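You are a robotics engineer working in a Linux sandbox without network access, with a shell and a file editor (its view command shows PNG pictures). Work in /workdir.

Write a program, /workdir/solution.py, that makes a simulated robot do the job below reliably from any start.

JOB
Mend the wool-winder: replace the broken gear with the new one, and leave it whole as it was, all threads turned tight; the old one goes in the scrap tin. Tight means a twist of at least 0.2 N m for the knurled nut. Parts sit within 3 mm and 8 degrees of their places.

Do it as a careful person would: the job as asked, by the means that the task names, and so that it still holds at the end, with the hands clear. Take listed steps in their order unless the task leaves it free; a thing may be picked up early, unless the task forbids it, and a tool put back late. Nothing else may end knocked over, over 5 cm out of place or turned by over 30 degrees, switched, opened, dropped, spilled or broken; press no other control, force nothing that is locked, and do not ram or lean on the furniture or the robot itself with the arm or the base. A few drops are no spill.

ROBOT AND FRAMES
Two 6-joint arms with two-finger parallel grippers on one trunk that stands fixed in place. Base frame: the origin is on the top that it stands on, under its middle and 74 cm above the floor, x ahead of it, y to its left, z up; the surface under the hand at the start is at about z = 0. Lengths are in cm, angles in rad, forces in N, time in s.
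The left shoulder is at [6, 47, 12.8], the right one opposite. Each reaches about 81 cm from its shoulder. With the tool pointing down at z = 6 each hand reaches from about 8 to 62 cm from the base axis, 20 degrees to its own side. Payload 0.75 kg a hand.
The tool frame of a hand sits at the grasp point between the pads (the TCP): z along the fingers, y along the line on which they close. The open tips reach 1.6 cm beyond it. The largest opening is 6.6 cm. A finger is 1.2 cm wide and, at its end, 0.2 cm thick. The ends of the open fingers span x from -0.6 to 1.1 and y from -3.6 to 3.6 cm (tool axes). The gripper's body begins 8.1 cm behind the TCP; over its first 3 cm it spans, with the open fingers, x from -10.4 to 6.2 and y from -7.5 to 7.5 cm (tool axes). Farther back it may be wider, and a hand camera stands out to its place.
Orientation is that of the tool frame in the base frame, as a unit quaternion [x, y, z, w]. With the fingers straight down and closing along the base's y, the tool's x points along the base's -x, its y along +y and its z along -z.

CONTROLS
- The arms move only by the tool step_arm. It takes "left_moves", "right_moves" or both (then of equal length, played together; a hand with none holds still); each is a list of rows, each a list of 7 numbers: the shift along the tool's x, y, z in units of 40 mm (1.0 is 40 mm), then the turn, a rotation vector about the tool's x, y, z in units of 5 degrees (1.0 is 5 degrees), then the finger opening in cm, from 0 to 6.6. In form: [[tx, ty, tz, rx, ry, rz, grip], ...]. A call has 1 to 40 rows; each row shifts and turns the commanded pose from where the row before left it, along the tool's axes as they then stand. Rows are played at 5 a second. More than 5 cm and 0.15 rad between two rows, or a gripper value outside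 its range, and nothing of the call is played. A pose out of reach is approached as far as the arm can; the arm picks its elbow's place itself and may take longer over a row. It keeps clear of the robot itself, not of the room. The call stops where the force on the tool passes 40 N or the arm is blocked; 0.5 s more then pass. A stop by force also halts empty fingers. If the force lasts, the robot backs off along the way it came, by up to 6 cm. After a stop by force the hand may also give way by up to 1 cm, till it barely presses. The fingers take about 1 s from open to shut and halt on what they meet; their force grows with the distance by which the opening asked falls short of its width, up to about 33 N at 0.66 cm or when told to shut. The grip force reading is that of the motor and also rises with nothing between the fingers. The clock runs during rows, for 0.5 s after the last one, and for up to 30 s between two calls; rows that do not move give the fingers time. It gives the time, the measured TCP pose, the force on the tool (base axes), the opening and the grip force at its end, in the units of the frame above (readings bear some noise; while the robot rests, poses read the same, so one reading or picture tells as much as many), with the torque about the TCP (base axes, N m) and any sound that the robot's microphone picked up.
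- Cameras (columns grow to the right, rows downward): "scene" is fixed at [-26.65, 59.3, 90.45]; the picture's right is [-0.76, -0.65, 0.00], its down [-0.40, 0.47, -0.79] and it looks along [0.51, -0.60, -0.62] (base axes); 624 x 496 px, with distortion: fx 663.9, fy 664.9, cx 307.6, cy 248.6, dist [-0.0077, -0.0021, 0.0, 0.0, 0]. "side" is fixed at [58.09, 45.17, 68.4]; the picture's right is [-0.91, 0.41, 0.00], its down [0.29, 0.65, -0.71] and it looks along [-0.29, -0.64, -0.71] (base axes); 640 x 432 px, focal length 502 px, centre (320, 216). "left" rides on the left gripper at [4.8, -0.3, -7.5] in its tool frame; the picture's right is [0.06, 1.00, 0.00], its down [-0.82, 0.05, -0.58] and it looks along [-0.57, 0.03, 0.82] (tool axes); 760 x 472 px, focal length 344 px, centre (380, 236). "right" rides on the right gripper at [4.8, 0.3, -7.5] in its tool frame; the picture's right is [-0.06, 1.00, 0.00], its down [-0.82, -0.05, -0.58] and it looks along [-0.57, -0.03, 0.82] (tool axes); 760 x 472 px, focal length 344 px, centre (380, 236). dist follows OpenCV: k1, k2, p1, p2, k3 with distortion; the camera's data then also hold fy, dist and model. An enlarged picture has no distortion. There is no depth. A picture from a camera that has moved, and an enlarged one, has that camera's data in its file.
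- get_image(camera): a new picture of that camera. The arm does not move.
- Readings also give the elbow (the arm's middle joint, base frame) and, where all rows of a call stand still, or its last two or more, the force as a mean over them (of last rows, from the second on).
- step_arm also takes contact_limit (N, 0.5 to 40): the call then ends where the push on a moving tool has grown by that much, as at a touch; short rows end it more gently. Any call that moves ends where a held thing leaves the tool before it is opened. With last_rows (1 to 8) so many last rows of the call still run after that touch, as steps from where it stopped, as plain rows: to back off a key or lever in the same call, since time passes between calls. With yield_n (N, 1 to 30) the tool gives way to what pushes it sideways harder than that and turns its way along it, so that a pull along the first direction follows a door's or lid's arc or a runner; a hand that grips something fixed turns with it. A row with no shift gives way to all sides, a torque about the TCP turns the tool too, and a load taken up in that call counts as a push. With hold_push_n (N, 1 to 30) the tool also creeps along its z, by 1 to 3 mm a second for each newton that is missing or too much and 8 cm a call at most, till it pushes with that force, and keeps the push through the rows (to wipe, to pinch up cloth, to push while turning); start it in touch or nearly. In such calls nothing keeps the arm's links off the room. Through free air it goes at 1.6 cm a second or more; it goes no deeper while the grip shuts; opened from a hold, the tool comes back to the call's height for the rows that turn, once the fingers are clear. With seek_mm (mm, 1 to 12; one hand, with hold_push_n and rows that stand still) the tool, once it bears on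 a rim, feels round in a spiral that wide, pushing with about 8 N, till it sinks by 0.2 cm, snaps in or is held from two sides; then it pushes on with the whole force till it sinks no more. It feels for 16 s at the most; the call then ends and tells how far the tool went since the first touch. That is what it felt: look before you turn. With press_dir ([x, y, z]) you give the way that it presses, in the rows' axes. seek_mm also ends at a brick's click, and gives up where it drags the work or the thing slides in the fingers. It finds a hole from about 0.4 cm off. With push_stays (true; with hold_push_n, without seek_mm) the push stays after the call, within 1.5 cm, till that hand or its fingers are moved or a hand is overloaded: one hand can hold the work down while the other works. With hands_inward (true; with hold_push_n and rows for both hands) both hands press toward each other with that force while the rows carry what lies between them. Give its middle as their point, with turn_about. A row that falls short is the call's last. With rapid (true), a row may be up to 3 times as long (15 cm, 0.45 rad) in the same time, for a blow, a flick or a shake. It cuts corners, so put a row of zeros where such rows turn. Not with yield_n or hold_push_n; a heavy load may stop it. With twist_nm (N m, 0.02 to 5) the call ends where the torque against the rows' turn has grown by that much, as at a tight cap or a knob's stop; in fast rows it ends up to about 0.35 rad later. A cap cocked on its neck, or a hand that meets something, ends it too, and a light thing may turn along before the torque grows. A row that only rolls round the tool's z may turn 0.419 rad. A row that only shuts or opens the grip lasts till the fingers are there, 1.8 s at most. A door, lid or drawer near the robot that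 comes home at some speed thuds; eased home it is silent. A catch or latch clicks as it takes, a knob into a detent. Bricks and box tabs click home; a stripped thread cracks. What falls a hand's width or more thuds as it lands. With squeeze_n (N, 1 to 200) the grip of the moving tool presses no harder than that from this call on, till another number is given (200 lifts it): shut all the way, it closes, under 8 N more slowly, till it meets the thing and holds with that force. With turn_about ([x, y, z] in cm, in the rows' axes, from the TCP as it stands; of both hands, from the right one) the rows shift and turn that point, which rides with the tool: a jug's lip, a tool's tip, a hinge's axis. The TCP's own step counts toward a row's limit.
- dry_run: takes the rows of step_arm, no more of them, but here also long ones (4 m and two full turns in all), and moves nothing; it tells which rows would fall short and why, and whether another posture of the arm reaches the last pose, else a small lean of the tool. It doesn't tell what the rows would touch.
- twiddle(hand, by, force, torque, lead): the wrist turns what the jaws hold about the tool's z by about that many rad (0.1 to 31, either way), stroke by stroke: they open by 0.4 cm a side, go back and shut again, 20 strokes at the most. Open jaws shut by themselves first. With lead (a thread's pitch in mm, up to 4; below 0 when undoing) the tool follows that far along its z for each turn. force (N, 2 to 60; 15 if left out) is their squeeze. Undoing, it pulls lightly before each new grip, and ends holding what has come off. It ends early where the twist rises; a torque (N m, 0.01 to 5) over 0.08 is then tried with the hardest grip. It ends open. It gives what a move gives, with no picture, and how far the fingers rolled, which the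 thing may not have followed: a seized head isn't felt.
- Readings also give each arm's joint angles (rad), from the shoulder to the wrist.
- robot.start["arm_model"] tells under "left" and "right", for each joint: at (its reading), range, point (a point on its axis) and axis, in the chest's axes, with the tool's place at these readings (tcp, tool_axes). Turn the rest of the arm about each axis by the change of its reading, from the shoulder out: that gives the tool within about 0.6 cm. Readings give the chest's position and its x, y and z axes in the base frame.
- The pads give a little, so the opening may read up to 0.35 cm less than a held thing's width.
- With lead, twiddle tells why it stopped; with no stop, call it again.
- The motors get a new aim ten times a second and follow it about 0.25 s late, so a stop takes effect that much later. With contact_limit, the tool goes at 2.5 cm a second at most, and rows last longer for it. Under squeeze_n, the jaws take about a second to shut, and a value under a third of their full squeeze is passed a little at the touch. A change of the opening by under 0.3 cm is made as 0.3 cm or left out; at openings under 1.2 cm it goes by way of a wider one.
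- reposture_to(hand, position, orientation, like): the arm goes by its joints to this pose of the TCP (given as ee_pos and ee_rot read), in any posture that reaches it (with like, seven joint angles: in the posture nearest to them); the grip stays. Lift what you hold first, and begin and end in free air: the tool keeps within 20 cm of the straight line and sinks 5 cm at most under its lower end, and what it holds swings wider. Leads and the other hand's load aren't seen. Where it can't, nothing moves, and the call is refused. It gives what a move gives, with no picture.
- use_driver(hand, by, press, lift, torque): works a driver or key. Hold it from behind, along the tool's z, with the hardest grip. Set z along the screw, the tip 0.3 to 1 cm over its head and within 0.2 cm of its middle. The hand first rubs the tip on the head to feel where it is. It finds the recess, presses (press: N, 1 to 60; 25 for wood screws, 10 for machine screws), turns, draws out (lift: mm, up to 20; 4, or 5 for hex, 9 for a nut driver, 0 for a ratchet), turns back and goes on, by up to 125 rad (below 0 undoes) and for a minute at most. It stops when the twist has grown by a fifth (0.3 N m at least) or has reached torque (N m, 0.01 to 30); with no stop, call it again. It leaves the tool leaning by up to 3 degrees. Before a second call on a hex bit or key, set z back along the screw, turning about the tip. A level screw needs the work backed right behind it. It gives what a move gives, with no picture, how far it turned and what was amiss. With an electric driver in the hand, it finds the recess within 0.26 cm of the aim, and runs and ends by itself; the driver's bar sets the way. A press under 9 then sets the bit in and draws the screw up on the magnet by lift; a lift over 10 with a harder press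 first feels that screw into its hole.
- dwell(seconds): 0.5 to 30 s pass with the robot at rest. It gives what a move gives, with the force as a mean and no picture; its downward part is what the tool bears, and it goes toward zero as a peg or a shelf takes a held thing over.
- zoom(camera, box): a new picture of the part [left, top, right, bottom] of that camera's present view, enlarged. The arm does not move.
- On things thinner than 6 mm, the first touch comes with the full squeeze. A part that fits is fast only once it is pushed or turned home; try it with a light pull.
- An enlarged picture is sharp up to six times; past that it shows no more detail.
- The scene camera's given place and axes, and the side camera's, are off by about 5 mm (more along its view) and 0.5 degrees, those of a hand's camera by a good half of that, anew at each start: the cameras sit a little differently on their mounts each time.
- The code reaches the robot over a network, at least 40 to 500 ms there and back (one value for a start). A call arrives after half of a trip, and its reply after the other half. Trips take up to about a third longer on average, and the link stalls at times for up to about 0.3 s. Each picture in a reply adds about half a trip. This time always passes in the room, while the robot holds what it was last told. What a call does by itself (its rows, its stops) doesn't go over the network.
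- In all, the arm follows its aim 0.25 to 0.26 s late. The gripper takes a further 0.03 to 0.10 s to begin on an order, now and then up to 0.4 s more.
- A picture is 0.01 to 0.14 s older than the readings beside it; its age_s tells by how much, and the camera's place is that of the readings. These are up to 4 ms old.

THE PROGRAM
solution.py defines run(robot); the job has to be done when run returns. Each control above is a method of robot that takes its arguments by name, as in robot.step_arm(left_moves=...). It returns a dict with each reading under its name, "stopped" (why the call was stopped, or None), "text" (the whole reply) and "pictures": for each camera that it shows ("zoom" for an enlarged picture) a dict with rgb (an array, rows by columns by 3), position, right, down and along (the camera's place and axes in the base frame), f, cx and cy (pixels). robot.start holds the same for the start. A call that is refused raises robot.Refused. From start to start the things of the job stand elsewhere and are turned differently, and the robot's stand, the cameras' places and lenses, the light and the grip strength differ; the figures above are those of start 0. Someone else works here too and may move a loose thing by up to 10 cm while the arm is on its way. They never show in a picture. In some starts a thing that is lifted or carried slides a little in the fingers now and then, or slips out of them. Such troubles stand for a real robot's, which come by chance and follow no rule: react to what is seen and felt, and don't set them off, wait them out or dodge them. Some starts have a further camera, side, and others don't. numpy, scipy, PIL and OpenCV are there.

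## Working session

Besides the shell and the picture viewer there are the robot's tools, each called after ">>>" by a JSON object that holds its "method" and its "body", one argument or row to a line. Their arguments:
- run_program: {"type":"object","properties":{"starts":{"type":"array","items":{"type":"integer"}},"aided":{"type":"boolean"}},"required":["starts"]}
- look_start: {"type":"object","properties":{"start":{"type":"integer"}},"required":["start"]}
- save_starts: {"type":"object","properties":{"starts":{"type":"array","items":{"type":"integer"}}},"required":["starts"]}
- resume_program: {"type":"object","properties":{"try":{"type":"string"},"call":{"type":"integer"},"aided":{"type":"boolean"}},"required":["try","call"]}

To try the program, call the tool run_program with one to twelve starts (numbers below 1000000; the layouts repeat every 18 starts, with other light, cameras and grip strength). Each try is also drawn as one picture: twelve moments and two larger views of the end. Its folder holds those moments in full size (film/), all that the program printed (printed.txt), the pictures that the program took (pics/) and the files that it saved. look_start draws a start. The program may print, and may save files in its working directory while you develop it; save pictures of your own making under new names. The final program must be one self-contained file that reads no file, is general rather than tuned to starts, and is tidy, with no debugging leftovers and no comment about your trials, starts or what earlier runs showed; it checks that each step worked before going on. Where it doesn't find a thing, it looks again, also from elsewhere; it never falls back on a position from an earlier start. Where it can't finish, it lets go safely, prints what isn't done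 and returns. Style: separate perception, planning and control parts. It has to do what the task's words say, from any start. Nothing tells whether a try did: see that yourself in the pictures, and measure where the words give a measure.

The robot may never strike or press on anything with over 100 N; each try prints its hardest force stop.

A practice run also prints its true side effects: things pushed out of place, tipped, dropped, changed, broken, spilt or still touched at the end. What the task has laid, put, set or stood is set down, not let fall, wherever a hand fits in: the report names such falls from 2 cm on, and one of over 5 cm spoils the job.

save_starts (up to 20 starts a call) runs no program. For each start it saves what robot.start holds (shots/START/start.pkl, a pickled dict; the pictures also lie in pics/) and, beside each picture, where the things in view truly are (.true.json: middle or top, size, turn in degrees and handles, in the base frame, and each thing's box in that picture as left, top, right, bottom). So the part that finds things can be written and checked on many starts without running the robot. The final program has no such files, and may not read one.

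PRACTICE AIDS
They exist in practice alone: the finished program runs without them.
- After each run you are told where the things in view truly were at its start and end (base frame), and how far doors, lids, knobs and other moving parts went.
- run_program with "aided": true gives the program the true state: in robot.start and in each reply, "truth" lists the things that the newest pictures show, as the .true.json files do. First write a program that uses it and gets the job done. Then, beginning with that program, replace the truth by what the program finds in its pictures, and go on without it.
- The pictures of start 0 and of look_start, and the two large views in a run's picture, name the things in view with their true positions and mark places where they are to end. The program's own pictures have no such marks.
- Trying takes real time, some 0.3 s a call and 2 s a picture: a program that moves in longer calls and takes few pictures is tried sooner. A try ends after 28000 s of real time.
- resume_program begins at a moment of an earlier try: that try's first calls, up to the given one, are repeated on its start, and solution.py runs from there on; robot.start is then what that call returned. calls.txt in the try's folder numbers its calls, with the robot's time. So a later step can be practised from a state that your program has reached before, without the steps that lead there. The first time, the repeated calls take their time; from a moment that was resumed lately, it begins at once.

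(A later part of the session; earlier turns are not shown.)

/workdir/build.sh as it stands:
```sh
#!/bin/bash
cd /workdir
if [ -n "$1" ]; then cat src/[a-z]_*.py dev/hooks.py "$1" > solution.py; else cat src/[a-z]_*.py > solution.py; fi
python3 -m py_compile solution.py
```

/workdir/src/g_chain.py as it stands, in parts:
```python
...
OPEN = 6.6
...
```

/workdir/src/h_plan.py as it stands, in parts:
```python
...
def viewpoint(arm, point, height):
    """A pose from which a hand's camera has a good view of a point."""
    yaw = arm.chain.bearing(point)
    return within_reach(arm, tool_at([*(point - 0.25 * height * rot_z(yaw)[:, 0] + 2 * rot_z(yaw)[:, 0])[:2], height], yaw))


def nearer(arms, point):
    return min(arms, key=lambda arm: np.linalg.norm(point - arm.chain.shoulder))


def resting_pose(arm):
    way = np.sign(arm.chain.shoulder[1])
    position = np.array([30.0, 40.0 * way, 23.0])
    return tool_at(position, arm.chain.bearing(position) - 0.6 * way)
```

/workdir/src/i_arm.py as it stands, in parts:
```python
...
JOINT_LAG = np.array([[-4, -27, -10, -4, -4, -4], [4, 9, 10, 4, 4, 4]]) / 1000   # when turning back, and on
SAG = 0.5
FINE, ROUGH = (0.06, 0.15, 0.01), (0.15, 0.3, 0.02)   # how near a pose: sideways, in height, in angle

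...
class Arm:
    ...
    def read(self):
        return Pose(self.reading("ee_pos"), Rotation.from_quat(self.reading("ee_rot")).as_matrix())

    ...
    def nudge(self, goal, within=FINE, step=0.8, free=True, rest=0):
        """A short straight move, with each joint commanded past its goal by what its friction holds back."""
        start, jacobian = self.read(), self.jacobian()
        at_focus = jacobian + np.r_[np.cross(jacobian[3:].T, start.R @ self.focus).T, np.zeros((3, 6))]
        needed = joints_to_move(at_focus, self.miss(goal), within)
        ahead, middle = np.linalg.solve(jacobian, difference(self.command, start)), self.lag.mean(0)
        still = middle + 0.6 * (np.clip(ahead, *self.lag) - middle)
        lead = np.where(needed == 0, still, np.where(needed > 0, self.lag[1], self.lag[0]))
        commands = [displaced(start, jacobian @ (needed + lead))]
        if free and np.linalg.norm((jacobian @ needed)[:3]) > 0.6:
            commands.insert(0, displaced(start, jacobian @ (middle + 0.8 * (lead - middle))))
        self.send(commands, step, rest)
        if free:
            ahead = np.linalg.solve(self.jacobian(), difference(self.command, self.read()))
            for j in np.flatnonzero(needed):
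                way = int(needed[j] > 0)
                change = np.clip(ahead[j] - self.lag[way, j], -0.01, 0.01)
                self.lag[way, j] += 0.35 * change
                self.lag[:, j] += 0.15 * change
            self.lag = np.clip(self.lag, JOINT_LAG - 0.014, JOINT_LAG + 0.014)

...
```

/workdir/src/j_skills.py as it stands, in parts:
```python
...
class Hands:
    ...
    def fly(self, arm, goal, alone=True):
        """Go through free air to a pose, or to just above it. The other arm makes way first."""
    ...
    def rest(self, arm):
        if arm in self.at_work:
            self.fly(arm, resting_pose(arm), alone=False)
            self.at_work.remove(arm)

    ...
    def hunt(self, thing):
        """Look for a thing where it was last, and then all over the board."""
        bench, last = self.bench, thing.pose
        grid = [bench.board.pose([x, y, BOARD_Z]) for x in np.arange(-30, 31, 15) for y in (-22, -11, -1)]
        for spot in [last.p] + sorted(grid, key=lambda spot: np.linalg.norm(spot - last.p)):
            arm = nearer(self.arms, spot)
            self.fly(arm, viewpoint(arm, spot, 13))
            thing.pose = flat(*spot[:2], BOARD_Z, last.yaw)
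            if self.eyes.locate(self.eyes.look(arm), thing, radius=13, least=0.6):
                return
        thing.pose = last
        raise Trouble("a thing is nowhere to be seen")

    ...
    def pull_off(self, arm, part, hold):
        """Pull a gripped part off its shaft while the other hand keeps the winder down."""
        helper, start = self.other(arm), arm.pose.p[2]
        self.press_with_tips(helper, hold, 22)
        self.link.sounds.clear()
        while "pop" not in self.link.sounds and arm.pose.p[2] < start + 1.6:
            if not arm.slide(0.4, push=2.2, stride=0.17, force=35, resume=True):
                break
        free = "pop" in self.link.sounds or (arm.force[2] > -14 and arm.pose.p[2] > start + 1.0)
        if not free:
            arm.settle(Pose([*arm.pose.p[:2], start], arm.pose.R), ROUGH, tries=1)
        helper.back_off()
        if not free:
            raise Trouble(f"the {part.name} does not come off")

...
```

```bash
cd /workdir && cat dev/hooks.py dev/t.py dbg.py t2.py
```

```text
import pickle as _pk, time as _t, traceback as _tb
np.set_printoptions(precision=2,suppress=True,linewidth=220)
CALLS=[0]; _LOG=open('log.txt','w'); VIEWS=[]; JOB=[None]
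def log(*a): print('#%d'%CALLS[0],*a,file=_LOG,flush=True)
_call=Link.call
def _logged(self,name,**kw):
    CALLS[0]+=1; r=_call(self,name,**kw)
    extra=[l for l in r['text'].split('\n') if not any(l.startswith(k) for k in ('time:','left_','right_','chest ','left joints','right joints','taken','stops so far')) and l!=r['stopped']]
    if name not in('get_image','zoom') and (extra or r['stopped']): log('   !!',name,{k:v for k,v in kw.items() if 'moves' not in k},'|',r['stopped'],'|',' / '.join(extra))
    return r
Link.call=_logged
TRUE={'cone':'winding cone','guide':'yarn guide','turntable':'push-on turntable','crank':'push-on crank',"crank's nut":'knurled nut',"guide's nut":'knurled nut','bridge':'bridge plate','broken gear':'broken gear','new gear':'new gear'}
def truth(link,name=None):
    T=[t for t in link.readings.get('truth',[]) if 'centre' in t]
    return T if name is None else [t for t in T if t['name']==name]
_REF={}
def true_base(link):
    T={t['name']:t for t in truth(link)}
    if 'winder base' in T:
        b=T['winder base']; c=np.array(b['centre']); k=(c[0],c[1],b['yaw'])
        if _REF.get('k')!=k:
            yaw=np.radians(b['yaw'])
            if 'large gear' in T and 'small gear' in T:
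                d=np.array(T['small gear']['centre'])-T['large gear']['centre']; yaw+=np.clip(wrap(np.arctan2(d[1],d[0])-yaw),-.006,.006)
            _REF.update(k=k,W=flat(c[0],c[1],0,yaw))
        _REF['tilt']=b['tilt']
    return _REF.get('W')
def versus(link,bench,part):
    W=true_base(link); T=truth(link,TRUE.get(getattr(part,'name',''),'scrap tin' if part is bench.tin else '-'))
    if W is None or not T: return ''
    M=bench.base.pose@W.inv(); mid=part.pose(part.middle); t=min(T,key=lambda t:np.linalg.norm(M(t['centre'])-mid))
    return 'est-true %s true_in_W %s yaw %.0f/%.0f tilt %.0f/%s'%(bench.base.pose.R.T@(mid-M(t['centre'])),W.inv()(t['centre']),np.degrees(wrap(part.pose.yaw-bench.base.pose.yaw)),np.degrees(wrap(np.radians(t['yaw'])-W.yaw)),np.degrees(part.pose.lean),t['tilt'])
_FITS=[]
_fo=fit_outline
def fit_outline(*a,**k):
    f=_fo(*a,**k); _FITS.append(f); return f
def _q():
    s=' '.join('%.2f/%d'%(f.share,f.count) for f in _FITS[:7]); _FITS.clear(); return '['+s+']'
def _wrap(cls,name,after=None,before=None):
    f=getattr(cls,name)
    def g(self,*a,**k):
        if before: before(self,*a,**k)
        n=CALLS[0]
        try: r=f(self,*a,**k)
        except Trouble as t:
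            if not getattr(t,'told',0): t.told=1; log('   TROUBLE in',name,t,_q())
            raise
        if after: after(self,r,n,*a,**k)
        return r
    setattr(cls,name,g)
def _pp(P): return (P.p,P.R)
def _keep(self,v,n,arm):
    b=self.bench; VIEWS.append(dict(n=CALLS[0],side=arm.side,gap=arm.gap,v=[v],load=arm.load and arm.load.name,first_hold=arm.first_hold and _pp(arm.first_hold),before=_pp(v.tool),mount=_pp(arm.mount),truth=truth(self.link),given=list(self.link.readings['pictures'][arm.side]['position'])))
    if len(VIEWS)>1: _close(VIEWS[-2])
    _snap(b)
def _snap(b):
    if VIEWS and 'v' in VIEWS[-1]:
        d=VIEWS[-1]; v=d['v'][0]; d.update(camera=_pp(v.camera),tool=_pp(v.tool),parts={k:(_pp(p.pose),p.place) for k,p in b.parts.items()},fixed={k:_pp(getattr(b,k).pose) for k in('base','board','rails','leaflet','holder','tin')})
def _close(d): d.pop('v',None)
_al=Arm.look
def _look(self):
    v=_al(self); _FITS.clear(); _keep(JOB[0].eyes,v,0,self); return v
Arm.look=_look
_wrap(Eyes,'measure_load',lambda s,r,n,arm,v:(_snap(s.bench),log('   load',_q(),'hold',arm.hold.p,'d',arm.hold.p-arm.first_hold.p,'gap',arm.gap)))
_wrap(Eyes,'fix',lambda s,r,n,arm,v:(_snap(s.bench),log('   fix',arm.side[0],_q(),arm.error[:3],np.degrees(arm.error[3:]),versus(s.link,s.bench,arm.load) if arm.load else '','BASE TILT %s'%_REF['tilt'] if true_base(s.link) and _REF.get('tilt') else '')))
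_wrap(Eyes,'locate',lambda s,r,n,v,t,**k:(_snap(s.bench),log('   locate',getattr(t,'name','tin' if t is s.bench.tin else 'holder'),r,_q(),t.pose.p,versus(s.link,s.bench,t))))
_wrap(Eyes,'locate_on_seat',lambda s,r,n,v,t:(_snap(s.bench),log('   on_seat',t.name,r,_q(),'h %.2f'%s.bench.height(t),versus(s.link,s.bench,t))))
_wrap(Eyes,'read_mesh',lambda s,r,n,v:log('   mesh %.1f |%.2f|'%(np.degrees(s.bench.mesh()),abs(s.bench.mesh_votes)),[(t['name'][0],t['yaw']) for t in truth(s.link) if t['name'] in('large gear','small gear','winder base')]))
_wrap(Eyes,'survey',lambda s,r,n:log('survey',s.bench.base.pose.p,np.degrees(s.bench.base.pose.yaw),'gear',s.bench.parts['new gear'].pose.p))
_wrap(Arm,'calibrate_mount',lambda s,r,n:log('mount',s.side,r,_q(),s.mount.p-s.nominal_mount.p))
_wrap(Arm,'settle',lambda s,r,n,goal,*a,**k:CALLS[0]>n and log('   settle',CALLS[0]-n,s.miss(goal)[:3],'%.1fdeg'%np.degrees(np.linalg.norm(s.miss(goal)[3:]))))
_Z={}
_wrap(Arm,'slide',lambda s,r,n,d,*a,**k:log('   slide',s.side[0],'%.2f'%d,r,CALLS[0]-n,'moved',s.pose(s.focus)-_Z['p'],'stuck %.2f'%s.stuck,'F',s.force,'gap',s.gap),lambda s,*a,**k:_Z.update(p=s.pose(s.focus)))
_wrap(Arm,'wiggle',lambda s,r,n,*a:log('   wiggle',a,s.pose(s.focus)-_Z['p'],s.force),lambda s,*a,**k:_Z.update(p=s.pose(s.focus)))
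_wrap(Arm,'roll_to',lambda s,r,n,*a,**k:log('   roll %.2f'%s.chain.posture(s.read())[2],r,'lag %.3f'%(s.chain.posture(s.read())[2]-s.roll),'twist %.2f'%s.twist,s.force,s.gap,s.reading('grasp_force')))
_wrap(Arm,'set_grip',lambda s,r,n,g,**k:log('   grip',g,s.gap,s.reading('grasp_force'),s.force))
_wrap(Arm,'travel',lambda s,r,n,route:log('   travel',s.side[0],route[-1].p,'top %.1f'%max(p.p[2] for p in route),'miss',s.pose.p-route[-1].p,'t',s.link.readings['time']))
_wrap(Hands,'take',None,lambda s,p,m:log(' take',p.name,'from',p.place,m.arm.side,'pitch %.0f'%np.degrees(np.arccos(np.clip(-m.grasp.R[2,2],-1,1))),'->',m.target.place,m.target.pose.p))
_wrap(Hands,'put',None,lambda s,a,t:log(' put',a.load.name,t.place))
for _n in('hunt','loosen','tighten','pull_off','release','line_up','reach_for','insert','grip','lift_nut'):
    _wrap(Hands,_n,None,(lambda nm:lambda s,*a,**k:log('  '+nm))(_n) if _n in('hunt','loosen','tighten','pull_off','release') else None)
class _P(_pk.Pickler):
    def persistent_id(self,o):
        if isinstance(o,type) and globals().get(o.__name__) is o and o.__module__==Pose.__module__: return o.__name__
        if isinstance(o,Link): return '@link'
def save(job,tag=''):
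    _P(open('state_%d.pkl'%CALLS[0],'wb')).dump(job); log('== checkpoint',tag,'time',job.hands.link.readings['time'],'cpu %.0f'%_t.process_time()); dump()
def load(robot,run,n):
    link=Link(robot)
    class U(_pk.Unpickler):
        def persistent_load(self,k): return link if k=='@link' else globals()[k]
    CALLS[0]=n; job=U(open('/workdir/runs/%s/state_%d.pkl'%(run,n),'rb')).load(); JOB[0]=job
    new=make_parts()
    for k,p in job.bench.parts.items():
        pose,place=p.pose,p.place; p.__dict__.update(new[k].__dict__); p.pose,p.place=pose,place
    for k,solids in (('base',base_solids()),('tin',tin_solids()),('holder',HOLDER)):
        b=getattr(job.bench,k); b.__dict__.update(Body(solids,b.pose).__dict__)
    return job
def dump(): _pk.dump([{k:x for k,x in d.items() if k!='v'} for d in VIEWS],open('views.pkl','wb'))
def drive(job,count=99,patience=3):
    JOB[0]=job; seen=[0]; _rec=Job.recover
    def rec(self,*a,**k):
        seen[0]+=1; log('RECOVER',a,k)
        if seen[0]>patience: raise KeyboardInterrupt
        return _rec(self,*a,**k)
    Job.recover=rec
    try:
        if CALLS[0]==0: job.insist(job.get_ready); save(job,'ready')
        while job.steps and count:
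            step=job.steps[0]; log('STEP',step); job.do_next_step(); save(job,str(step)); count-=1
        if not job.steps: job.finish(); print('finished')
    except BaseException as e:
        log(_tb.format_exc()); print('ended at',job.steps[:1],repr(e))
    finally: dump(); print('calls',CALLS[0],'recoveries',seen[0])
def run(robot): drive(Job(robot),count=4,patience=1)
import glob,pickle,sys,json,time
import numpy as np, cv2
for _f in sorted(glob.glob('/workdir/src/[a-y]_*.py')): exec(compile(open(_f).read(),_f,'exec'))
from mont import mont
import os
if os.path.exists('/workdir/v/a.png'): os.remove('/workdir/v/a.png')
np.set_printoptions(precision=2,suppress=True,linewidth=160)
def overlay(view,bodies,scale=2,box=None,spacing=0.15,gamma=1.0,at=None,half=120):
    im=(255*(view.rgb/255)**gamma).astype('uint8')
    im=cv2.resize(im,None,fx=scale,fy=scale,interpolation=cv2.INTER_CUBIC)
    for k,b in enumerate(bodies):
        if not any(s.edges and s.colour for s in b.solids): continue
        P=outline(view.camera.p,[b],[x for x in bodies if x is not b],spacing)[0]; px=view.pixels(P); px=px[view.sees(px)]
        for u in (px+.5)*scale-.5:
            cv2.circle(im,(int(round(u[0])),int(round(u[1]))),1 if scale>1.4 else 0,[(255,0,255),(0,255,255),(0,0,255),(255,0,0)][k%4],-1)
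    if at is not None:
        c=np.clip(view.pixels(np.array(at,float)),half,(view.width-half,view.height-half)); box=[c[0]-half,c[1]-half,c[0]+half,c[1]+half]
    if box: im=im[int(box[1]*scale):int(box[3]*scale),int(box[0]*scale):int(box[2]*scale)]
    return im
def truth_pose(T):
    T={t['name']:t for t in T if 'centre' in t}
    a,b=np.array(T['large gear']['centre']),np.array(T['yarn guide']['centre'])
    c=T['winder base']['centre']
    return flat(c[0],c[1],0,np.arctan2(*(b-a)[1::-1]))
def old_views(run):
    D=pickle.load(open(glob.glob(f'/workdir/runs/{run}*/log.pkl')[0],'rb')); out=[]
    for d in D['views']:
        v=View(d['pic']); v.n=d['n']; v.side=d['side']; v.gap=d['gap']; v.mount=Pose(*d['mount']); v.camera=Pose(*d['camera']); v.read=Pose(*d['read']); v.note=d.get('note')
        hide_fingers(v,v.camera@v.mount.inv(),v.gap); out.append(v)
    return out
def shot(s): return pickle.load(open(f'/workdir/shots/{s}/start.pkl','rb'))
def shot_truth(s):
    T=[]
    for c in ('scene','side','left','right'):
        try: T+=json.load(open(f'/workdir/shots/{s}/pics/000_{c}.true.json'))['things']
        except FileNotFoundError: pass
    return T
def shot_layout(s):
    T=shot_truth(s); D={t['name']:t for t in T if 'centre' in t}
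    tin=[t for t in T if t['name']=='scrap tin'][0]; tin=flat(*tin.get('centre',tin.get('top'))[:2],0,np.radians(tin['yaw']))
    b=D.get('winder board'); B=flat(*b['centre'][:2],0,np.radians(b['yaw'])) if b else tin@flat(22.5,-.5,0)
    return truth_pose(T),B,tin,D

from PIL import Image
class Run:
    """views of a new-style run: R=Run('018_start12'); v,b=R.view(n)"""
    def __init__(s,run):
        s.dir=glob.glob(f'/workdir/runs/{run}*')[0]; s.D={d['n']:d for d in pickle.load(open(s.dir+'/views.pkl','rb'))}; s.pics=[]
        for f in sorted(glob.glob(s.dir+'/pics/*_left.json')+glob.glob(s.dir+'/pics/*_right.json'),key=lambda f:int(f.split('/')[-1].split('_')[0])):
            if 'true' not in f: s.pics.append((f,json.load(open(f))))
        k=0
        for n,d in s.D.items():
            for j in range(k,len(s.pics)):
                if (np.abs(np.array(s.pics[j][1]['position'])-d['given']).max()<.011 if 'given' in d else j>=4): d['file']=s.pics[j]; k=j+1; break
    def view(s,n):
        n=max(k for k in s.D if k<=n); d=s.D[n]; f,j=d['file']; v=View(dict(j,rgb=np.array(Image.open(f[:-5]+'.png').convert('RGB'))))
        v.n=n; v.d=d; v.camera=Pose(*d['camera']); v.tool=Pose(*d['tool']); v.gap=d['gap']; hide_fingers(v,v.tool,v.gap); b=Bench(); v.screens=[]
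        for k,p in d['fixed'].items(): getattr(b,k).pose=Pose(*p)
        for k,(p,place) in d['parts'].items(): b.parts[k].pose=Pose(*p); b.parts[k].place=place
        v.load=b.parts.get(d['load']); return v,b
    def draw(s,n,scale=1,**k):
        v,b=s.view(n); im=overlay(v,b.things()+([v.load] if v.load else []),scale,**k).copy(); cv2.putText(im,str(v.n),(5,22),0,.7,(255,255,0),2); return im
exec(open('dbg.py').read())
class FR:
    def __init__(s,n): s.start=shot(n)
def sim(s,draw=None):
    W,B,tin,D=shot_layout(s); link=Link(FR(s)); arms=[Arm(link,'left'),Arm(link,'right')]; b=Bench()
    b.move(b.winder(),W@b.base.pose.inv()); b.move([b.board,b.rails,b.leaflet,b.holder,b.tin],B@b.board.pose.inv())
    g=b.parts['new gear']; g.pose=flat(*D['new gear']['centre'][:2],.9,np.radians(D['new gear']['yaw'])); g.place='board'
    out=[]; t0=time.time(); P=b.parts; reserve_room(b,arms)
    steps=[('cone','board'),('guide','holder'),('turntable','board'),('crank','board'),("crank's nut",'board'),("guide's nut",'board'),('bridge','board'),('broken gear','tin'),('new gear','seat'),('bridge','seat'),("crank's nut",'seat'),("guide's nut",'seat'),('guide','seat'),('crank','seat'),('turntable','seat'),('cone','seat')]
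    for n,place in steps:
        p=P[n]
        for k in range(3):
            try: m=plan_move(b,arms,p,place)
            except Trouble as t: out.append('FAIL:'+n); break
            pitch=np.degrees(np.arccos(-m.grasp.R[2,2]))
            out.append(n[:2]+':'+m.arm.side[0]+('%d'%round(pitch) if pitch>1 else '')+('' if m.target.place==place else '*')+('' if not m.hold else '[u%.0f t%.0f]'%(W.inv()(m.hold(FINGER_END))[0],np.degrees(np.arccos(-m.hold.R[2,2])))))
            p.pose=m.target.pose; p.place=m.target.place; b.reserved.pop(p,None)
            if p.place==place: break
        if n=='broken gear' and draw is not None:
            im=np.full((400,480,3),255,'uint8')
            for k,t in enumerate(b.things()+[b.board]):
                pts=t.skin(); pts=pts if t is not b.board else B(np.array([[x,y,0] for x in np.arange(-36,37,.5) for y in(-26,26)]+[[x,y,0] for x in(-36,36) for y in np.arange(-26,27,.5)]))
                for q in pts: cv2.circle(im,(int(240-q[1]*4.5),int(330-q[0]*4.5)),1,[(200,0,0),(0,150,0),(0,0,200),(150,150,0),(0,150,150),(150,0,150)][k%6],-1)
            cv2.putText(im,str(s),(5,20),0,.7,(0,0,0)); draw.append(im[60:320])
    print(s,' '.join(out),'%.0fs'%(time.time()-t0),flush=True)
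ims=[]
for s in (map(int,sys.argv[1:]) if len(sys.argv)>1 else range(18)): sim(s,ims)
mont(ims,3,'v/a.png',1)
```

```bash
cd /workdir && python3 - <<'E'
import re
def sub(f,a,b,n=1):
    s=open(f).read(); assert s.count(a)>=1,(f,a); open(f,'w').write(s.replace(a,b) if n==0 else s.replace(a,b,n))
sub('src/i_arm.py',"""                change = np.clip(ahead[j] - self.lag[way, j], -0.01, 0.01)
                self.lag[way, j] += 0.35 * change
                self.lag[:, j] += 0.15 * change
            self.lag = np.clip(self.lag, JOINT_LAG - 0.014, JOINT_LAG + 0.014)""","""                change = np.clip(ahead[j] - self.lag[way, j], -0.02, 0.02)
                self.lag[way, j] += 0.4 * change
                self.lag[:, j] += 0.15 * change
            self.lag = np.clip(self.lag, JOINT_LAG - LAG_SPREAD, JOINT_LAG + LAG_SPREAD)""")
sub('src/i_arm.py',"SAG = 0.5\n","LAG_SPREAD = np.array([14, 40, 30, 14, 14, 14]) / 1000\nSAG = 0.5\n")
sub('src/j_skills.py',"push=2.2, stride=0.17, force=35","push=3.5, stride=0.22, force=35")
sub('src/j_skills.py',"""            self.fly(arm, resting_pose(arm), alone=False)
""","""            self.fly(arm, resting_pose(arm), alone=False)
""")
sub('src/j_skills.py',"""            arm = nearer(self.arms, spot)
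            self.fly(arm, viewpoint(arm, spot, 13))""","""            arm = nearer(self.arms, spot)
            arm.grip = arm.grip if arm.load else OPEN
            self.fly(arm, viewpoint(arm, spot, 13))""")
E
cat > sub.py <<'E'
def sub(f,a,b,n=1):
    f='/workdir/'+f; s=open(f).read(); assert s.count(a)>=1,(f,a); open(f,'w').write(s.replace(a,b) if n==0 else s.replace(a,b,n))
E
echo "def run(robot): drive(Job(robot),patience=2)" > dev/t.py; ./build.sh dev/t.py; sed -n 1,75p runs/018_start4/log.txt | cut -c1-200
```

```text
#1 mount left True [1.00/152 1.00/152 1.00/152] [ 0.21 -0.01 -0.33]
#2    travel l [30. 40. 23.] top 24.0 miss [ 0.28 -0.02  0.25] t 3.5
#3 mount right True [1.00/152 1.00/152 1.00/152] [ 0.11 -0.23 -0.46]
#4    travel r [ 30. -40.  23.] top 23.9 miss [ 0.36 -0.01  0.48] t 6.5
#5 survey [ 28.34 -11.49  -0.  ] -98.57890468426699 gear [ 27.98 -30.48   0.87]
#6    travel l [28.1  -4.25 18.  ] top 23.2 miss [-0.13  0.26  0.98] t 15.0
#7    fix l [0.93/833] [-0.56  0.62  0.24] [-0.36  1.15 -3.57]  
#8    travel l [30. 40. 23.] top 23.0 miss [ 0.25 -0.17  0.16] t 19.3
#9    travel r [27.85 -8.71 18.  ] top 23.5 miss [-0.01 -0.22  0.52] t 22.4
#10    fix r [0.50/335 0.94/611 0.94/611 0.94/611 0.50/336 0.52/291] [-1.1   0.94  0.05] [2.46 0.74 1.07]  
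#10   hunt
#11    travel r [ 26.98 -31.23  13.  ] top 18.6 miss [0.09 0.32 0.66] t 27.3
#12    locate new gear True [0.94/82] [ 27.57 -30.48   1.04] est-true [ 0.08 -0.58  0.15] true_in_W [18.82  2.65  1.5 ] yaw 8/8 tilt 0/0
#12 == checkpoint ready time 27.3 cpu 8
#12 STEP ('cone', 'board')
#12  take cone from seat right pitch 0 -> board [ 38.82 -22.21   0.85]
#13    travel r [ 27.91 -14.35  16.9 ] top 17.2 miss [ 0.06 -0.28  0.56] t 30.9
#14    fix r [0.95/794] [-1.1   0.97 -0.02] [2.59 0.58 0.99]  
#14    on_seat cone True [1.00/172] h -0.01 est-true [-0.05 -0.   -0.03] true_in_W [ 3.24  0.   11.2 ] yaw 0/-0 tilt 0/0
#17    settle 3 [-0.   -0.04 -0.01] 0.1deg
#18    fix r [0.94/780] [-1.08  0.98 -0.01] [2.62 0.57 0.97]  
#18    on_seat cone True [1.00/172] h -0.02 est-true [-0.05 -0.   -0.03] true_in_W [ 3.24  0.   11.2 ] yaw 0/-0 tilt 0/0
#22    slide r -3.92 True 4 moved [-0.02 -0.16 -4.21] stuck 0.00 F [-3.2 -4.3 -0.6] gap 5.41
#23    grip 0.0 3.61 13.2 [-3.8 -6.2 -0.6]
#29    slide r 3.74 True 6 moved [0.25 0.03 3.88] stuck 0.00 F [-1.5 -1.6 -6.8] gap 3.61
#30    load [0.99/118] hold [ 0.14 -0.04  4.86] d [ 0.02 -0.04 -0.16] gap 3.61
#30  put cone board
#31    travel r [ 38.98 -22.09   7.71] top 17.8 miss [0.03 0.01 0.74] t 49.5
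#32    load [1.00/119] hold [ 0.15 -0.05  4.85] d [ 0.03 -0.05 -0.17] gap 3.61
#33    settle 1 [-0.07  0.04  0.07] 0.4deg
#36    slide r -2.03 False 3 moved [-0.06 -0.06 -1.09] stuck 0.47 F [-6.8 -6.3  8.6] gap 3.61
#36   release
#38    grip 4.85 4.83 0.1 [4.6 3.4 0.9]
#40    slide r 4.00 True 2 moved [0.13 0.12 4.1 ] stuck 0.00 F [-1.5 -0.6 -7.1] gap 4.83
#41    locate cone True [1.00/172] [ 38.72 -22.36   0.91] est-true [-0.09 -0.47  0.01] true_in_W [ 9.29 12.39  4.4 ] yaw -38/-37 tilt 1/0
#41 == checkpoint ('cone', 'board') time 59.2 cpu 8
#41 STEP ('guide', 'holder')
#41  take guide from seat right pitch 0 -> holder [ 46.22 -27.83   1.26]
#42    travel r [ 26.55 -23.37  14.19] top 15.4 miss [0.16 0.02 0.22] t 61.8
#43    fix r [0.95/848] [-1.05  0.94  0.04] [2.54 0.28 0.77]  
#43    on_seat guide True [1.00/66] h -0.01 est-true [-0.02 -0.11 -0.  ] true_in_W [12.33  0.11  7.3 ] yaw -0/-0 tilt 0/0
#45    settle 2 [-0.01 -0.04 -0.07] 0.4deg
#46    fix r [0.94/826] [-1.03  0.97  0.08] [2.54 0.21 0.75]  
#46    on_seat guide True [0.97/66] h -0.00 est-true [-0.02 -0.12  0.01] true_in_W [12.33  0.11  7.3 ] yaw -0/-0 tilt 0/0
#48    slide r -2.20 True 2 moved [-0.   -0.04 -2.18] stuck 0.00 F [1.1 1.5 5. ] gap 3.61
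#49    grip 0.0 1.66 32.9 [0.2 0.9 4.4]
#53    slide r 2.69 True 4 moved [0.2  0.19 2.76] stuck 0.00 F [ 3.   2.2 -3.7] gap 1.66
#54    load [0.91/43] hold [0.21 0.07 8.67] d [-0.09  0.07 -0.05] gap 1.66
#54  put guide holder
#55    travel r [ 46.47 -27.68  14.13] top 17.2 miss [-0.19  0.1   0.65] t 75.1
#56    load [0.96/45] hold [0.18 0.05 8.67] d [-0.11  0.05 -0.05] gap 1.66
#56    locate holder True [1.00/82] [ 45.6  -27.91   1.04] 
#58    settle 2 [0.01 0.01 0.29] 0.6deg
#59    load [0.96/45] hold [0.2  0.04 8.64] d [-0.1   0.04 -0.08] gap 1.66
#59    locate holder True [1.00/62] [ 45.58 -27.94   1.04] 
#66    slide r -2.49 False 7 moved [ 0.24  0.1  -2.21] stuck 0.76 F [-5.7 -2.   7.8] gap 1.66
#67    load [0.89/41] hold [0.37 0.07 8.53] d [ 0.07  0.07 -0.19] gap 1.66
#67    locate holder True [1.00/55] [ 45.63 -27.94   1.09] 
#67   release
#69    grip 2.95 2.94 0.1 [-6.5 -3.7 -3.8]
#72    slide r 2.20 True 3 moved [ 0.02 -0.09  2.1 ] stuck 0.33 F [ 4.4  1.5 -4.4] gap 2.94
#73    locate guide True [0.97/65] [ 45.59 -27.92   1.43] est-true [-0.15 -0.56  0.15] true_in_W [13.85 20.09  5.6 ] yaw -53/-52 tilt 1/0
#73 == checkpoint ('guide', 'holder') time 90.2 cpu 9
#73 STEP ('turntable', 'board')
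#73  take turntable from seat right pitch 0 -> board [ 39.02 -10.21   0.88]
#74    travel r [ 27.82 -14.95  14.06] top 14.5 miss [ 0.23  0.08 -0.06] t 100.7
#75    fix r [0.98/381] [-1.09  0.86 -0.04] [1.94 0.47 0.89]  
#75    on_seat turntable True [1.00/82] h 0.04 est-true [-0.06 -0.    0.04] true_in_W [3.24 0.   8.7 ] yaw -0/-0 tilt 0/0
#77    settle 2 [-0.01  0.02  0.01] 0.6deg
#78    fix r [0.97/382] [-1.06  0.87 -0.  ] [2.   0.45 0.82]  
#78    on_seat turntable True [1.00/76] h 0.05 est-true [-0.06  0.    0.05] true_in_W [3.24 0.   8.7 ] yaw -0/-0 tilt 0/0
#81    slide r -3.02 True 3 moved [ 0.01  0.06 -2.97] stuck 0.04 F [-0.7  0.7  3.4] gap 3.84
#82    grip 0.0 2.05 33.1 [0.1 0.9 4.3]
#82   pull_off
#83    travel l [30.27 -0.56 17.13] top 23.1 miss [0.04 0.53 1.02] t 112.3
```

>>> {"method": "run_program", "body": {
  "starts": [4,3,9],
  "aided": true
}}

```text
start 4: the program ran to its end; ended at 270 s after 228 calls; force stops 0; side effects: none; picture: runs/019_start4/film.png
truly, at the start (base frame, cm): winder base middle [29.0, -11.8, 3.5], turned -99.0 degrees; large gear middle [30.1, -4.8, 5.3], turned -99.0 degrees; small gear middle [28.5, -15.0, 5.3], turned -99.0 degrees; new gear middle [28.7, -30.8, 1.5], turned -91.0 degrees; bridge plate middle [29.0, -11.9, 4.6], turned -99.0 degrees; yarn guide middle [27.2, -24.0, 7.3], turned -99.0 degrees; winding cone middle [28.5, -15.0, 11.2], turned -99.0 degrees; knurled nut middle [30.8, 0.0, 5.6], turned -99.0 degrees; knurled nut middle [27.8, -19.8, 5.6], turned -99.0 degrees; push-on crank middle [30.4, -2.8, 8.5], turned -99.0 degrees; push-on turntable middle [28.5, -15.0, 8.7], turned -99.0 degrees; broken gear middle [29.3, -10.8, 3.3], turned -87.0 degrees; scrap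 tin top [47.0, 13.9, 1.3], turned -91.0 degrees; scrap tin middle [47.0, 13.9, 2.3], turned -91.0 degrees; winder board middle [46.1, -8.6, 1.7], turned -91.0 degrees; winder leaflet middle [62.0, -8.9, 14.2], turned -91.0 degrees
truly, at the end (base frame, cm): winder base middle [29.0, -11.8, 3.5], turned -99.0 degrees; large gear middle [30.1, -4.8, 5.3], turned -99.0 degrees; small gear middle [28.5, -14.9, 5.3], turned -99.0 degrees; new gear middle [28.7, -30.8, 1.5], turned -91.0 degrees; bridge plate middle [29.0, -11.9, 4.6], turned -99.0 degrees; yarn guide middle [41.5, -23.6, 1.7], turned -26.0 degrees; winding cone middle [39.3, -22.5, 4.4], turned -133.0 degrees; knurled nut middle [30.8, 0.0, 5.6], turned -99.0 degrees; knurled nut middle [27.8, -19.8, 5.6], turned -99.0 degrees; push-on crank middle [30.4, -2.8, 8.5], turned -99.0 degrees; push-on turntable middle [28.5, -14.9, 8.7], turned -99.0 degrees; broken gear middle [29.3, -10.8, 3.3], turned -87.0 degrees; scrap tin top [47.0, 13.9, 1.3], turned -91.0 degrees; small t-shirt middle [31.1, 43.9, 3.2], its own corners (two of the hem, then the upper outer ends) [[23.2, 43.5, 0.1], [30.4, 44.3, 0.1], [36.0, 34.1, 0.1], [25.6, 51.6, 0.1]], the middle of its top edge [39.5, 41.7, 0.5], 20% lying open; scrap tin middle [47.0, 13.9, 2.3], turned -91.0 degrees; salon towel middle [29.1, -62.4, 3.1], its own corners [[23.9, -51.5, 0.3], [31.6, -63.4, 0.3], [25.6, -72.9, 0.3], [33.1, -54.4, 1.2]], 18% lying open
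Trouble: a thing is not where it was.
Trouble: a thing is nowhere to be seen.
Trouble: a thing is nowhere to be seen.
ended at [('guide', 'holder')] KeyboardInterrupt()
calls 228 recoveries 3

start 3: the program ran to its end; ended at 556 s after 434 calls; force stops 0; side effects: winder worn is still touched; picture: runs/019_start3/film.png
truly, at the start (base frame, cm): winder base middle [26.2, 18.7, 3.5], turned -85.0 degrees; large gear middle [25.6, 25.7, 5.3], turned -85.0 degrees; small gear middle [26.4, 15.5, 5.3], turned -85.0 degrees; new gear middle [31.6, -12.0, 1.5], turned -142.0 degrees; bridge plate middle [26.2, 18.6, 4.6], turned -85.0 degrees; yarn guide middle [27.2, 6.4, 7.3], turned -85.0 degrees; winding cone middle [26.4, 15.5, 11.2], turned -85.0 degrees; knurled nut middle [25.2, 30.6, 5.6], turned -85.0 degrees; knurled nut middle [26.9, 10.6, 5.6], turned -85.0 degrees; push-on crank middle [25.4, 27.7, 8.5], turned -85.0 degrees; push-on turntable middle [26.4, 15.5, 8.7], turned -85.0 degrees; broken gear middle [26.2, 19.7, 3.3], turned -74.0 degrees; scrap tin top [41.3, 23.3, 1.3], turned -89.0 degrees; salon towel middle [29.1, -52.4, 3.1], its own corners [[24.0, -41.5, 0.3], [31.6, -53.4, 0.3], [25.6, -62.9, 0.3], [33.1, -44.4, 1.2]], 18% lying open; scrap tin middle [41.3, 23.3, 2.3], turned -89.0 degrees; small t-shirt middle [31.1, 53.9, 3.2], its own corners (two of the hem, then the upper outer ends) [[23.2, 53.5, 0.1], [30.4, 54.3, 0.1], [36.0, 44.1, 0.1], [25.6, 61.6, 0.1]], the middle of its top edge [39.5, 51.7, 0.5], 20% lying open
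truly, at the end (base frame, cm): winder base middle [26.1, 18.7, 3.5], turned -85.0 degrees; large gear middle [25.4, 25.8, 5.3], turned -85.0 degrees; small gear middle [26.3, 15.5, 5.3], turned -85.0 degrees; new gear middle [31.6, -12.0, 1.5], turned -142.0 degrees; bridge plate middle [31.8, -0.7, 1.3], turned 0.0 degrees; yarn guide middle [42.3, -19.2, 5.6], turned -149.0 degrees; winding cone middle [37.7, 13.0, 4.4], turned -45.0 degrees; knurled nut middle [43.6, 13.0, 1.6], turned -132.0 degrees; knurled nut middle [19.8, -6.6, 1.6], turned -66.0 degrees; push-on crank middle [37.9, 33.1, 2.7], turned -179.0 degrees; push-on turntable middle [23.1, -18.7, 2.9], turned -179.0 degrees; broken gear middle [41.3, 23.4, 4.8], turned -22.0 degrees; scrap tin top [41.3, 23.3, 1.3], turned -89.0 degrees; scrap tin middle [41.3, 23.3, 2.3], turned -89.0 degrees; winder board middle [41.1, 0.8, 1.7], turned -89.0 degrees; salon towel middle [29.1, -52.4, 3.1], its own corners [[24.0, -41.5, 0.3], [31.6, -53.4, 0.3], [25.6, -62.9, 0.3], [33.1, -44.4, 1.2]], 18% lying open
Trouble: the crank's nut is not to be seen on its seat.
Trouble: a thing is not where it was.
Trouble: a thing is not where it was.
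ended at [('broken gear', 'tin')] KeyboardInterrupt()
calls 434 recoveries 3

start 9: the program ran to its end; ended at 559 s after 356 calls; force stops 1, the hardest at 40 N; side effects: none; picture: runs/019_start9/film.png
truly, at the start (base frame, cm): winder base middle [29.4, -2.3, 3.5], turned -79.0 degrees; large gear middle [28.1, 4.7, 5.3], turned -79.0 degrees; small gear middle [30.0, -5.4, 5.3], turned -79.0 degrees; new gear middle [26.5, -22.9, 1.5], turned 27.0 degrees; bridge plate middle [29.4, -2.4, 4.6], turned -79.0 degrees; yarn guide middle [31.7, -14.4, 7.3], turned -79.0 degrees; winding cone middle [30.0, -5.4, 11.2], turned -79.0 degrees; knurled nut middle [27.2, 9.5, 5.6], turned -79.0 degrees; knurled nut middle [30.9, -10.3, 5.6], turned -79.0 degrees; push-on crank middle [27.7, 6.6, 8.5], turned -79.0 degrees; push-on turntable middle [30.0, -5.4, 8.7], turned -79.0 degrees; broken gear middle [29.3, -1.2, 3.3], turned -68.0 degrees; scrap tin top [46.3, 15.2, 1.3], turned -93.0 degrees; winder board middle [44.7, -7.2, 1.7], turned -93.0 degrees; scrap tin middle [46.3, 15.2, 2.3], turned -93.0 degrees; winder leaflet middle [60.6, -8.0, 14.2], turned -93.0 degrees
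truly, at the end (base frame, cm): winder base middle [29.3, -0.3, 3.5], turned -81.0 degrees; large gear middle [28.3, 6.8, 5.3], turned -80.0 degrees; small gear middle [29.8, -3.4, 5.3], turned -81.0 degrees; new gear middle [26.5, -22.8, 1.5], turned 27.0 degrees; bridge plate middle [29.4, -0.4, 4.6], turned -81.0 degrees; yarn guide middle [44.8, -27.2, 5.6], turned -152.0 degrees; winding cone middle [36.7, -22.6, 4.4], turned -138.0 degrees; knurled nut middle [35.9, 15.2, 1.6], turned -4.0 degrees; knurled nut middle [30.6, -8.3, 6.0], turned 89.0 degrees; push-on crank middle [35.0, 22.8, 2.7], turned 102.0 degrees; push-on turntable middle [26.8, 20.8, 2.9], turned 133.0 degrees; broken gear middle [29.2, 0.8, 3.3], turned -70.0 degrees; scrap tin top [46.3, 15.3, 1.3], turned -93.0 degrees; winder board middle [44.8, -7.2, 1.7], turned -93.0 degrees; small t-shirt middle [31.1, 43.9, 3.2], its own corners (two of the hem, then the upper outer ends) [[23.2, 43.5, 0.1], [30.4, 44.3, 0.1], [36.0, 34.1, 0.1], [25.6, 51.6, 0.1]], the middle of its top edge [39.5, 41.7, 0.5], 20% lying open; scrap tin middle [46.3, 15.3, 2.3], turned -93.0 degrees
Trouble: the fingers do not get round the turntable.
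Trouble: stopped in row 1 (left hand): the force on the tool passed its limit at 40 N (the readings are from after the stop); the commanded pose is now the measured one.
Trouble: the guide's nut is not to be seen on its seat.
ended at [("guide's nut", 'board')] KeyboardInterrupt()
calls 356 recoveries 3
```

```bash
cd /workdir && sed -n '/STEP (.guide., .holder/,$p' runs/019_start4/log.txt | cut -c1-190 | head -50
```

```text
#42 STEP ('guide', 'holder')
#42  take guide from seat right pitch 0 -> holder [ 46.22 -27.84   1.26]
#43    travel r [ 26.56 -23.37  14.19] top 15.4 miss [ 0.14 -0.08  0.29] t 62.1
#44    fix r [0.94/839] [-1.05  0.97  0.05] [2.53 0.28 0.84]  
#44    on_seat guide True [1.00/66] h -0.01 est-true [-0.02 -0.11  0.  ] true_in_W [12.33  0.11  7.3 ] yaw -0/-0 tilt 0/0
#49    settle 5 [ 0.    0.07 -0.01] 0.3deg
#50    fix r [0.94/816] [-1.03  0.94  0.05] [2.51 0.25 0.77]  
#50    on_seat guide True [1.00/68] h -0.01 est-true [-0.02 -0.11 -0.  ] true_in_W [12.33  0.11  7.3 ] yaw -0/-0 tilt 0/0
#53    slide r -2.12 True 3 moved [ 0.01  0.09 -2.24] stuck 0.04 F [4.2 2.2 4.1] gap 3.4
#54    grip 0.0 1.66 33.2 [-0.6 -0.3  1.9]
#58    slide r 2.65 True 4 moved [0.19 0.16 2.58] stuck 0.07 F [ 0.8  0.6 -7.2] gap 1.66
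#59    load [0.94/44] hold [0.37 0.16 8.51] d [ 0.05  0.16 -0.07] gap 1.66
#59  put guide holder
#60    travel r [ 46.51 -27.68  13.98] top 15.7 miss [-0.32  0.12  0.83] t 79.3
#61    load [1.00/46] hold [0.32 0.15 8.57] d [-0.    0.15 -0.01] gap 1.66
#61    locate holder True [1.00/82] [ 45.62 -27.95   1.01] 
#63    settle 2 [-0.09  0.02 -0.07] 0.2deg
#64    load [1.00/46] hold [0.35 0.14 8.52] d [ 0.03  0.14 -0.05] gap 1.66
#64    locate holder True [1.00/66] [ 45.6  -27.97   1.04] 
#67    slide r -2.83 False 3 moved [ 0.17  0.27 -0.59] stuck 0.74 F [ 9.3  6.5 13. ] gap 1.66
#68    load [0.53/25 0.90/43] hold [0.8  0.16 8.34] d [0. 0. 0.] gap 1.66
#68    locate holder True [0.96/53] [ 45.6  -27.98   1.05] 
#69    wiggle (0.4, 0.02) [-0.08 -0.06 -0.02] [-6.  -1.1  6.6]
#70    slide r -2.39 False 1 moved [ 0.55  0.25 -0.06] stuck 0.69 F [ 7.4  5.6 14.6] gap 1.66
#71    load [0.62/32 0.67/35] hold [1.03 0.16 8.17] d [ 0.23 -0.   -0.17] gap 1.66
#71    locate holder True [0.91/61] [ 45.57 -27.96   1.04] 
#72    wiggle (0.7, 0.02) [-0.12 -0.38 -0.06] [-6.9 -2.8  7.6]
#73    slide r -2.44 False 1 moved [ 0.37  0.32 -0.05] stuck 0.70 F [ 8.7  3.1 14. ] gap 1.66
#74    load [0.31/16 0.64/36] hold [1.19 0.01 8.07] d [0. 0. 0.] gap 1.66
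#74    locate holder True [0.96/65] [ 45.58 -27.92   1.07] 
#77    slide r 0.29 True 3 moved [-0.61 -0.17  0.34] stuck 0.47 F [ 2.9  1.4 -4.8] gap 1.66
#78    load [0.71/40 0.77/43] hold [1.15 0.01 8.09] d [-0.04  0.    0.02] gap 1.66
#78    locate holder True [1.00/53] [ 45.56 -27.96   1.05] 
#82    settle 4 [ 0.   -0.07 -0.07] 0.6deg
#83    load [0.69/38 0.70/38] hold [1.14 0.02 8.09] d [-0.05  0.01  0.03] gap 1.66
#83    locate holder True [0.87/59] [ 45.52 -27.94   1.02] 
#86    slide r -2.85 False 3 moved [ 0.46  0.24 -0.42] stuck 0.74 F [ 9.   5.3 14.6] gap 1.66
#87    load [0.53/30 0.65/39] hold [1.45 0.01 8.01] d [0. 0. 0.] gap 1.66
#87    locate holder True [0.87/60] [ 45.53 -27.91   0.99] 
#88    wiggle (0.4, 0.02) [-0.21 -0.1  -0.02] [-5.5 -3.9  7.2]
#89    slide r -2.47 False 1 moved [ 0.38  0.27 -0.06] stuck 0.69 F [ 7.8  3.1 13.8] gap 1.66
#90    load [0.51/31 0.62/38] hold [ 1.66 -0.01  7.94] d [-0. -0. -0.] gap 1.66
#90    locate holder True [0.88/61] [ 45.54 -27.93   0.98] 
#91    wiggle (0.7, 0.02) [-0.18 -0.12  0.01] [-7.5 -3.1  6.6]
#92    slide r -2.47 False 1 moved [ 0.45  0.25 -0.06] stuck 0.69 F [ 9.8  4.4 14.5] gap 1.66
#93    load [0.52/34 0.63/42] hold [ 1.87 -0.02  7.83] d [-0.  0.  0.] gap 1.66
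#93    locate holder True [0.89/63] [ 45.51 -27.9    0.95] 
#96    slide r 0.24 True 3 moved [-0.35 -0.19  0.37] stuck 0.35 F [ 4.4  1.4 -4.3] gap 1.66
#97    load [0.58/39 0.58/39] hold [ 1.87 -0.01  7.83] d [0.01 0.01 0.  ] gap 1.66
#97    locate holder True [0.94/63] [ 45.48 -27.89   0.95] 
```

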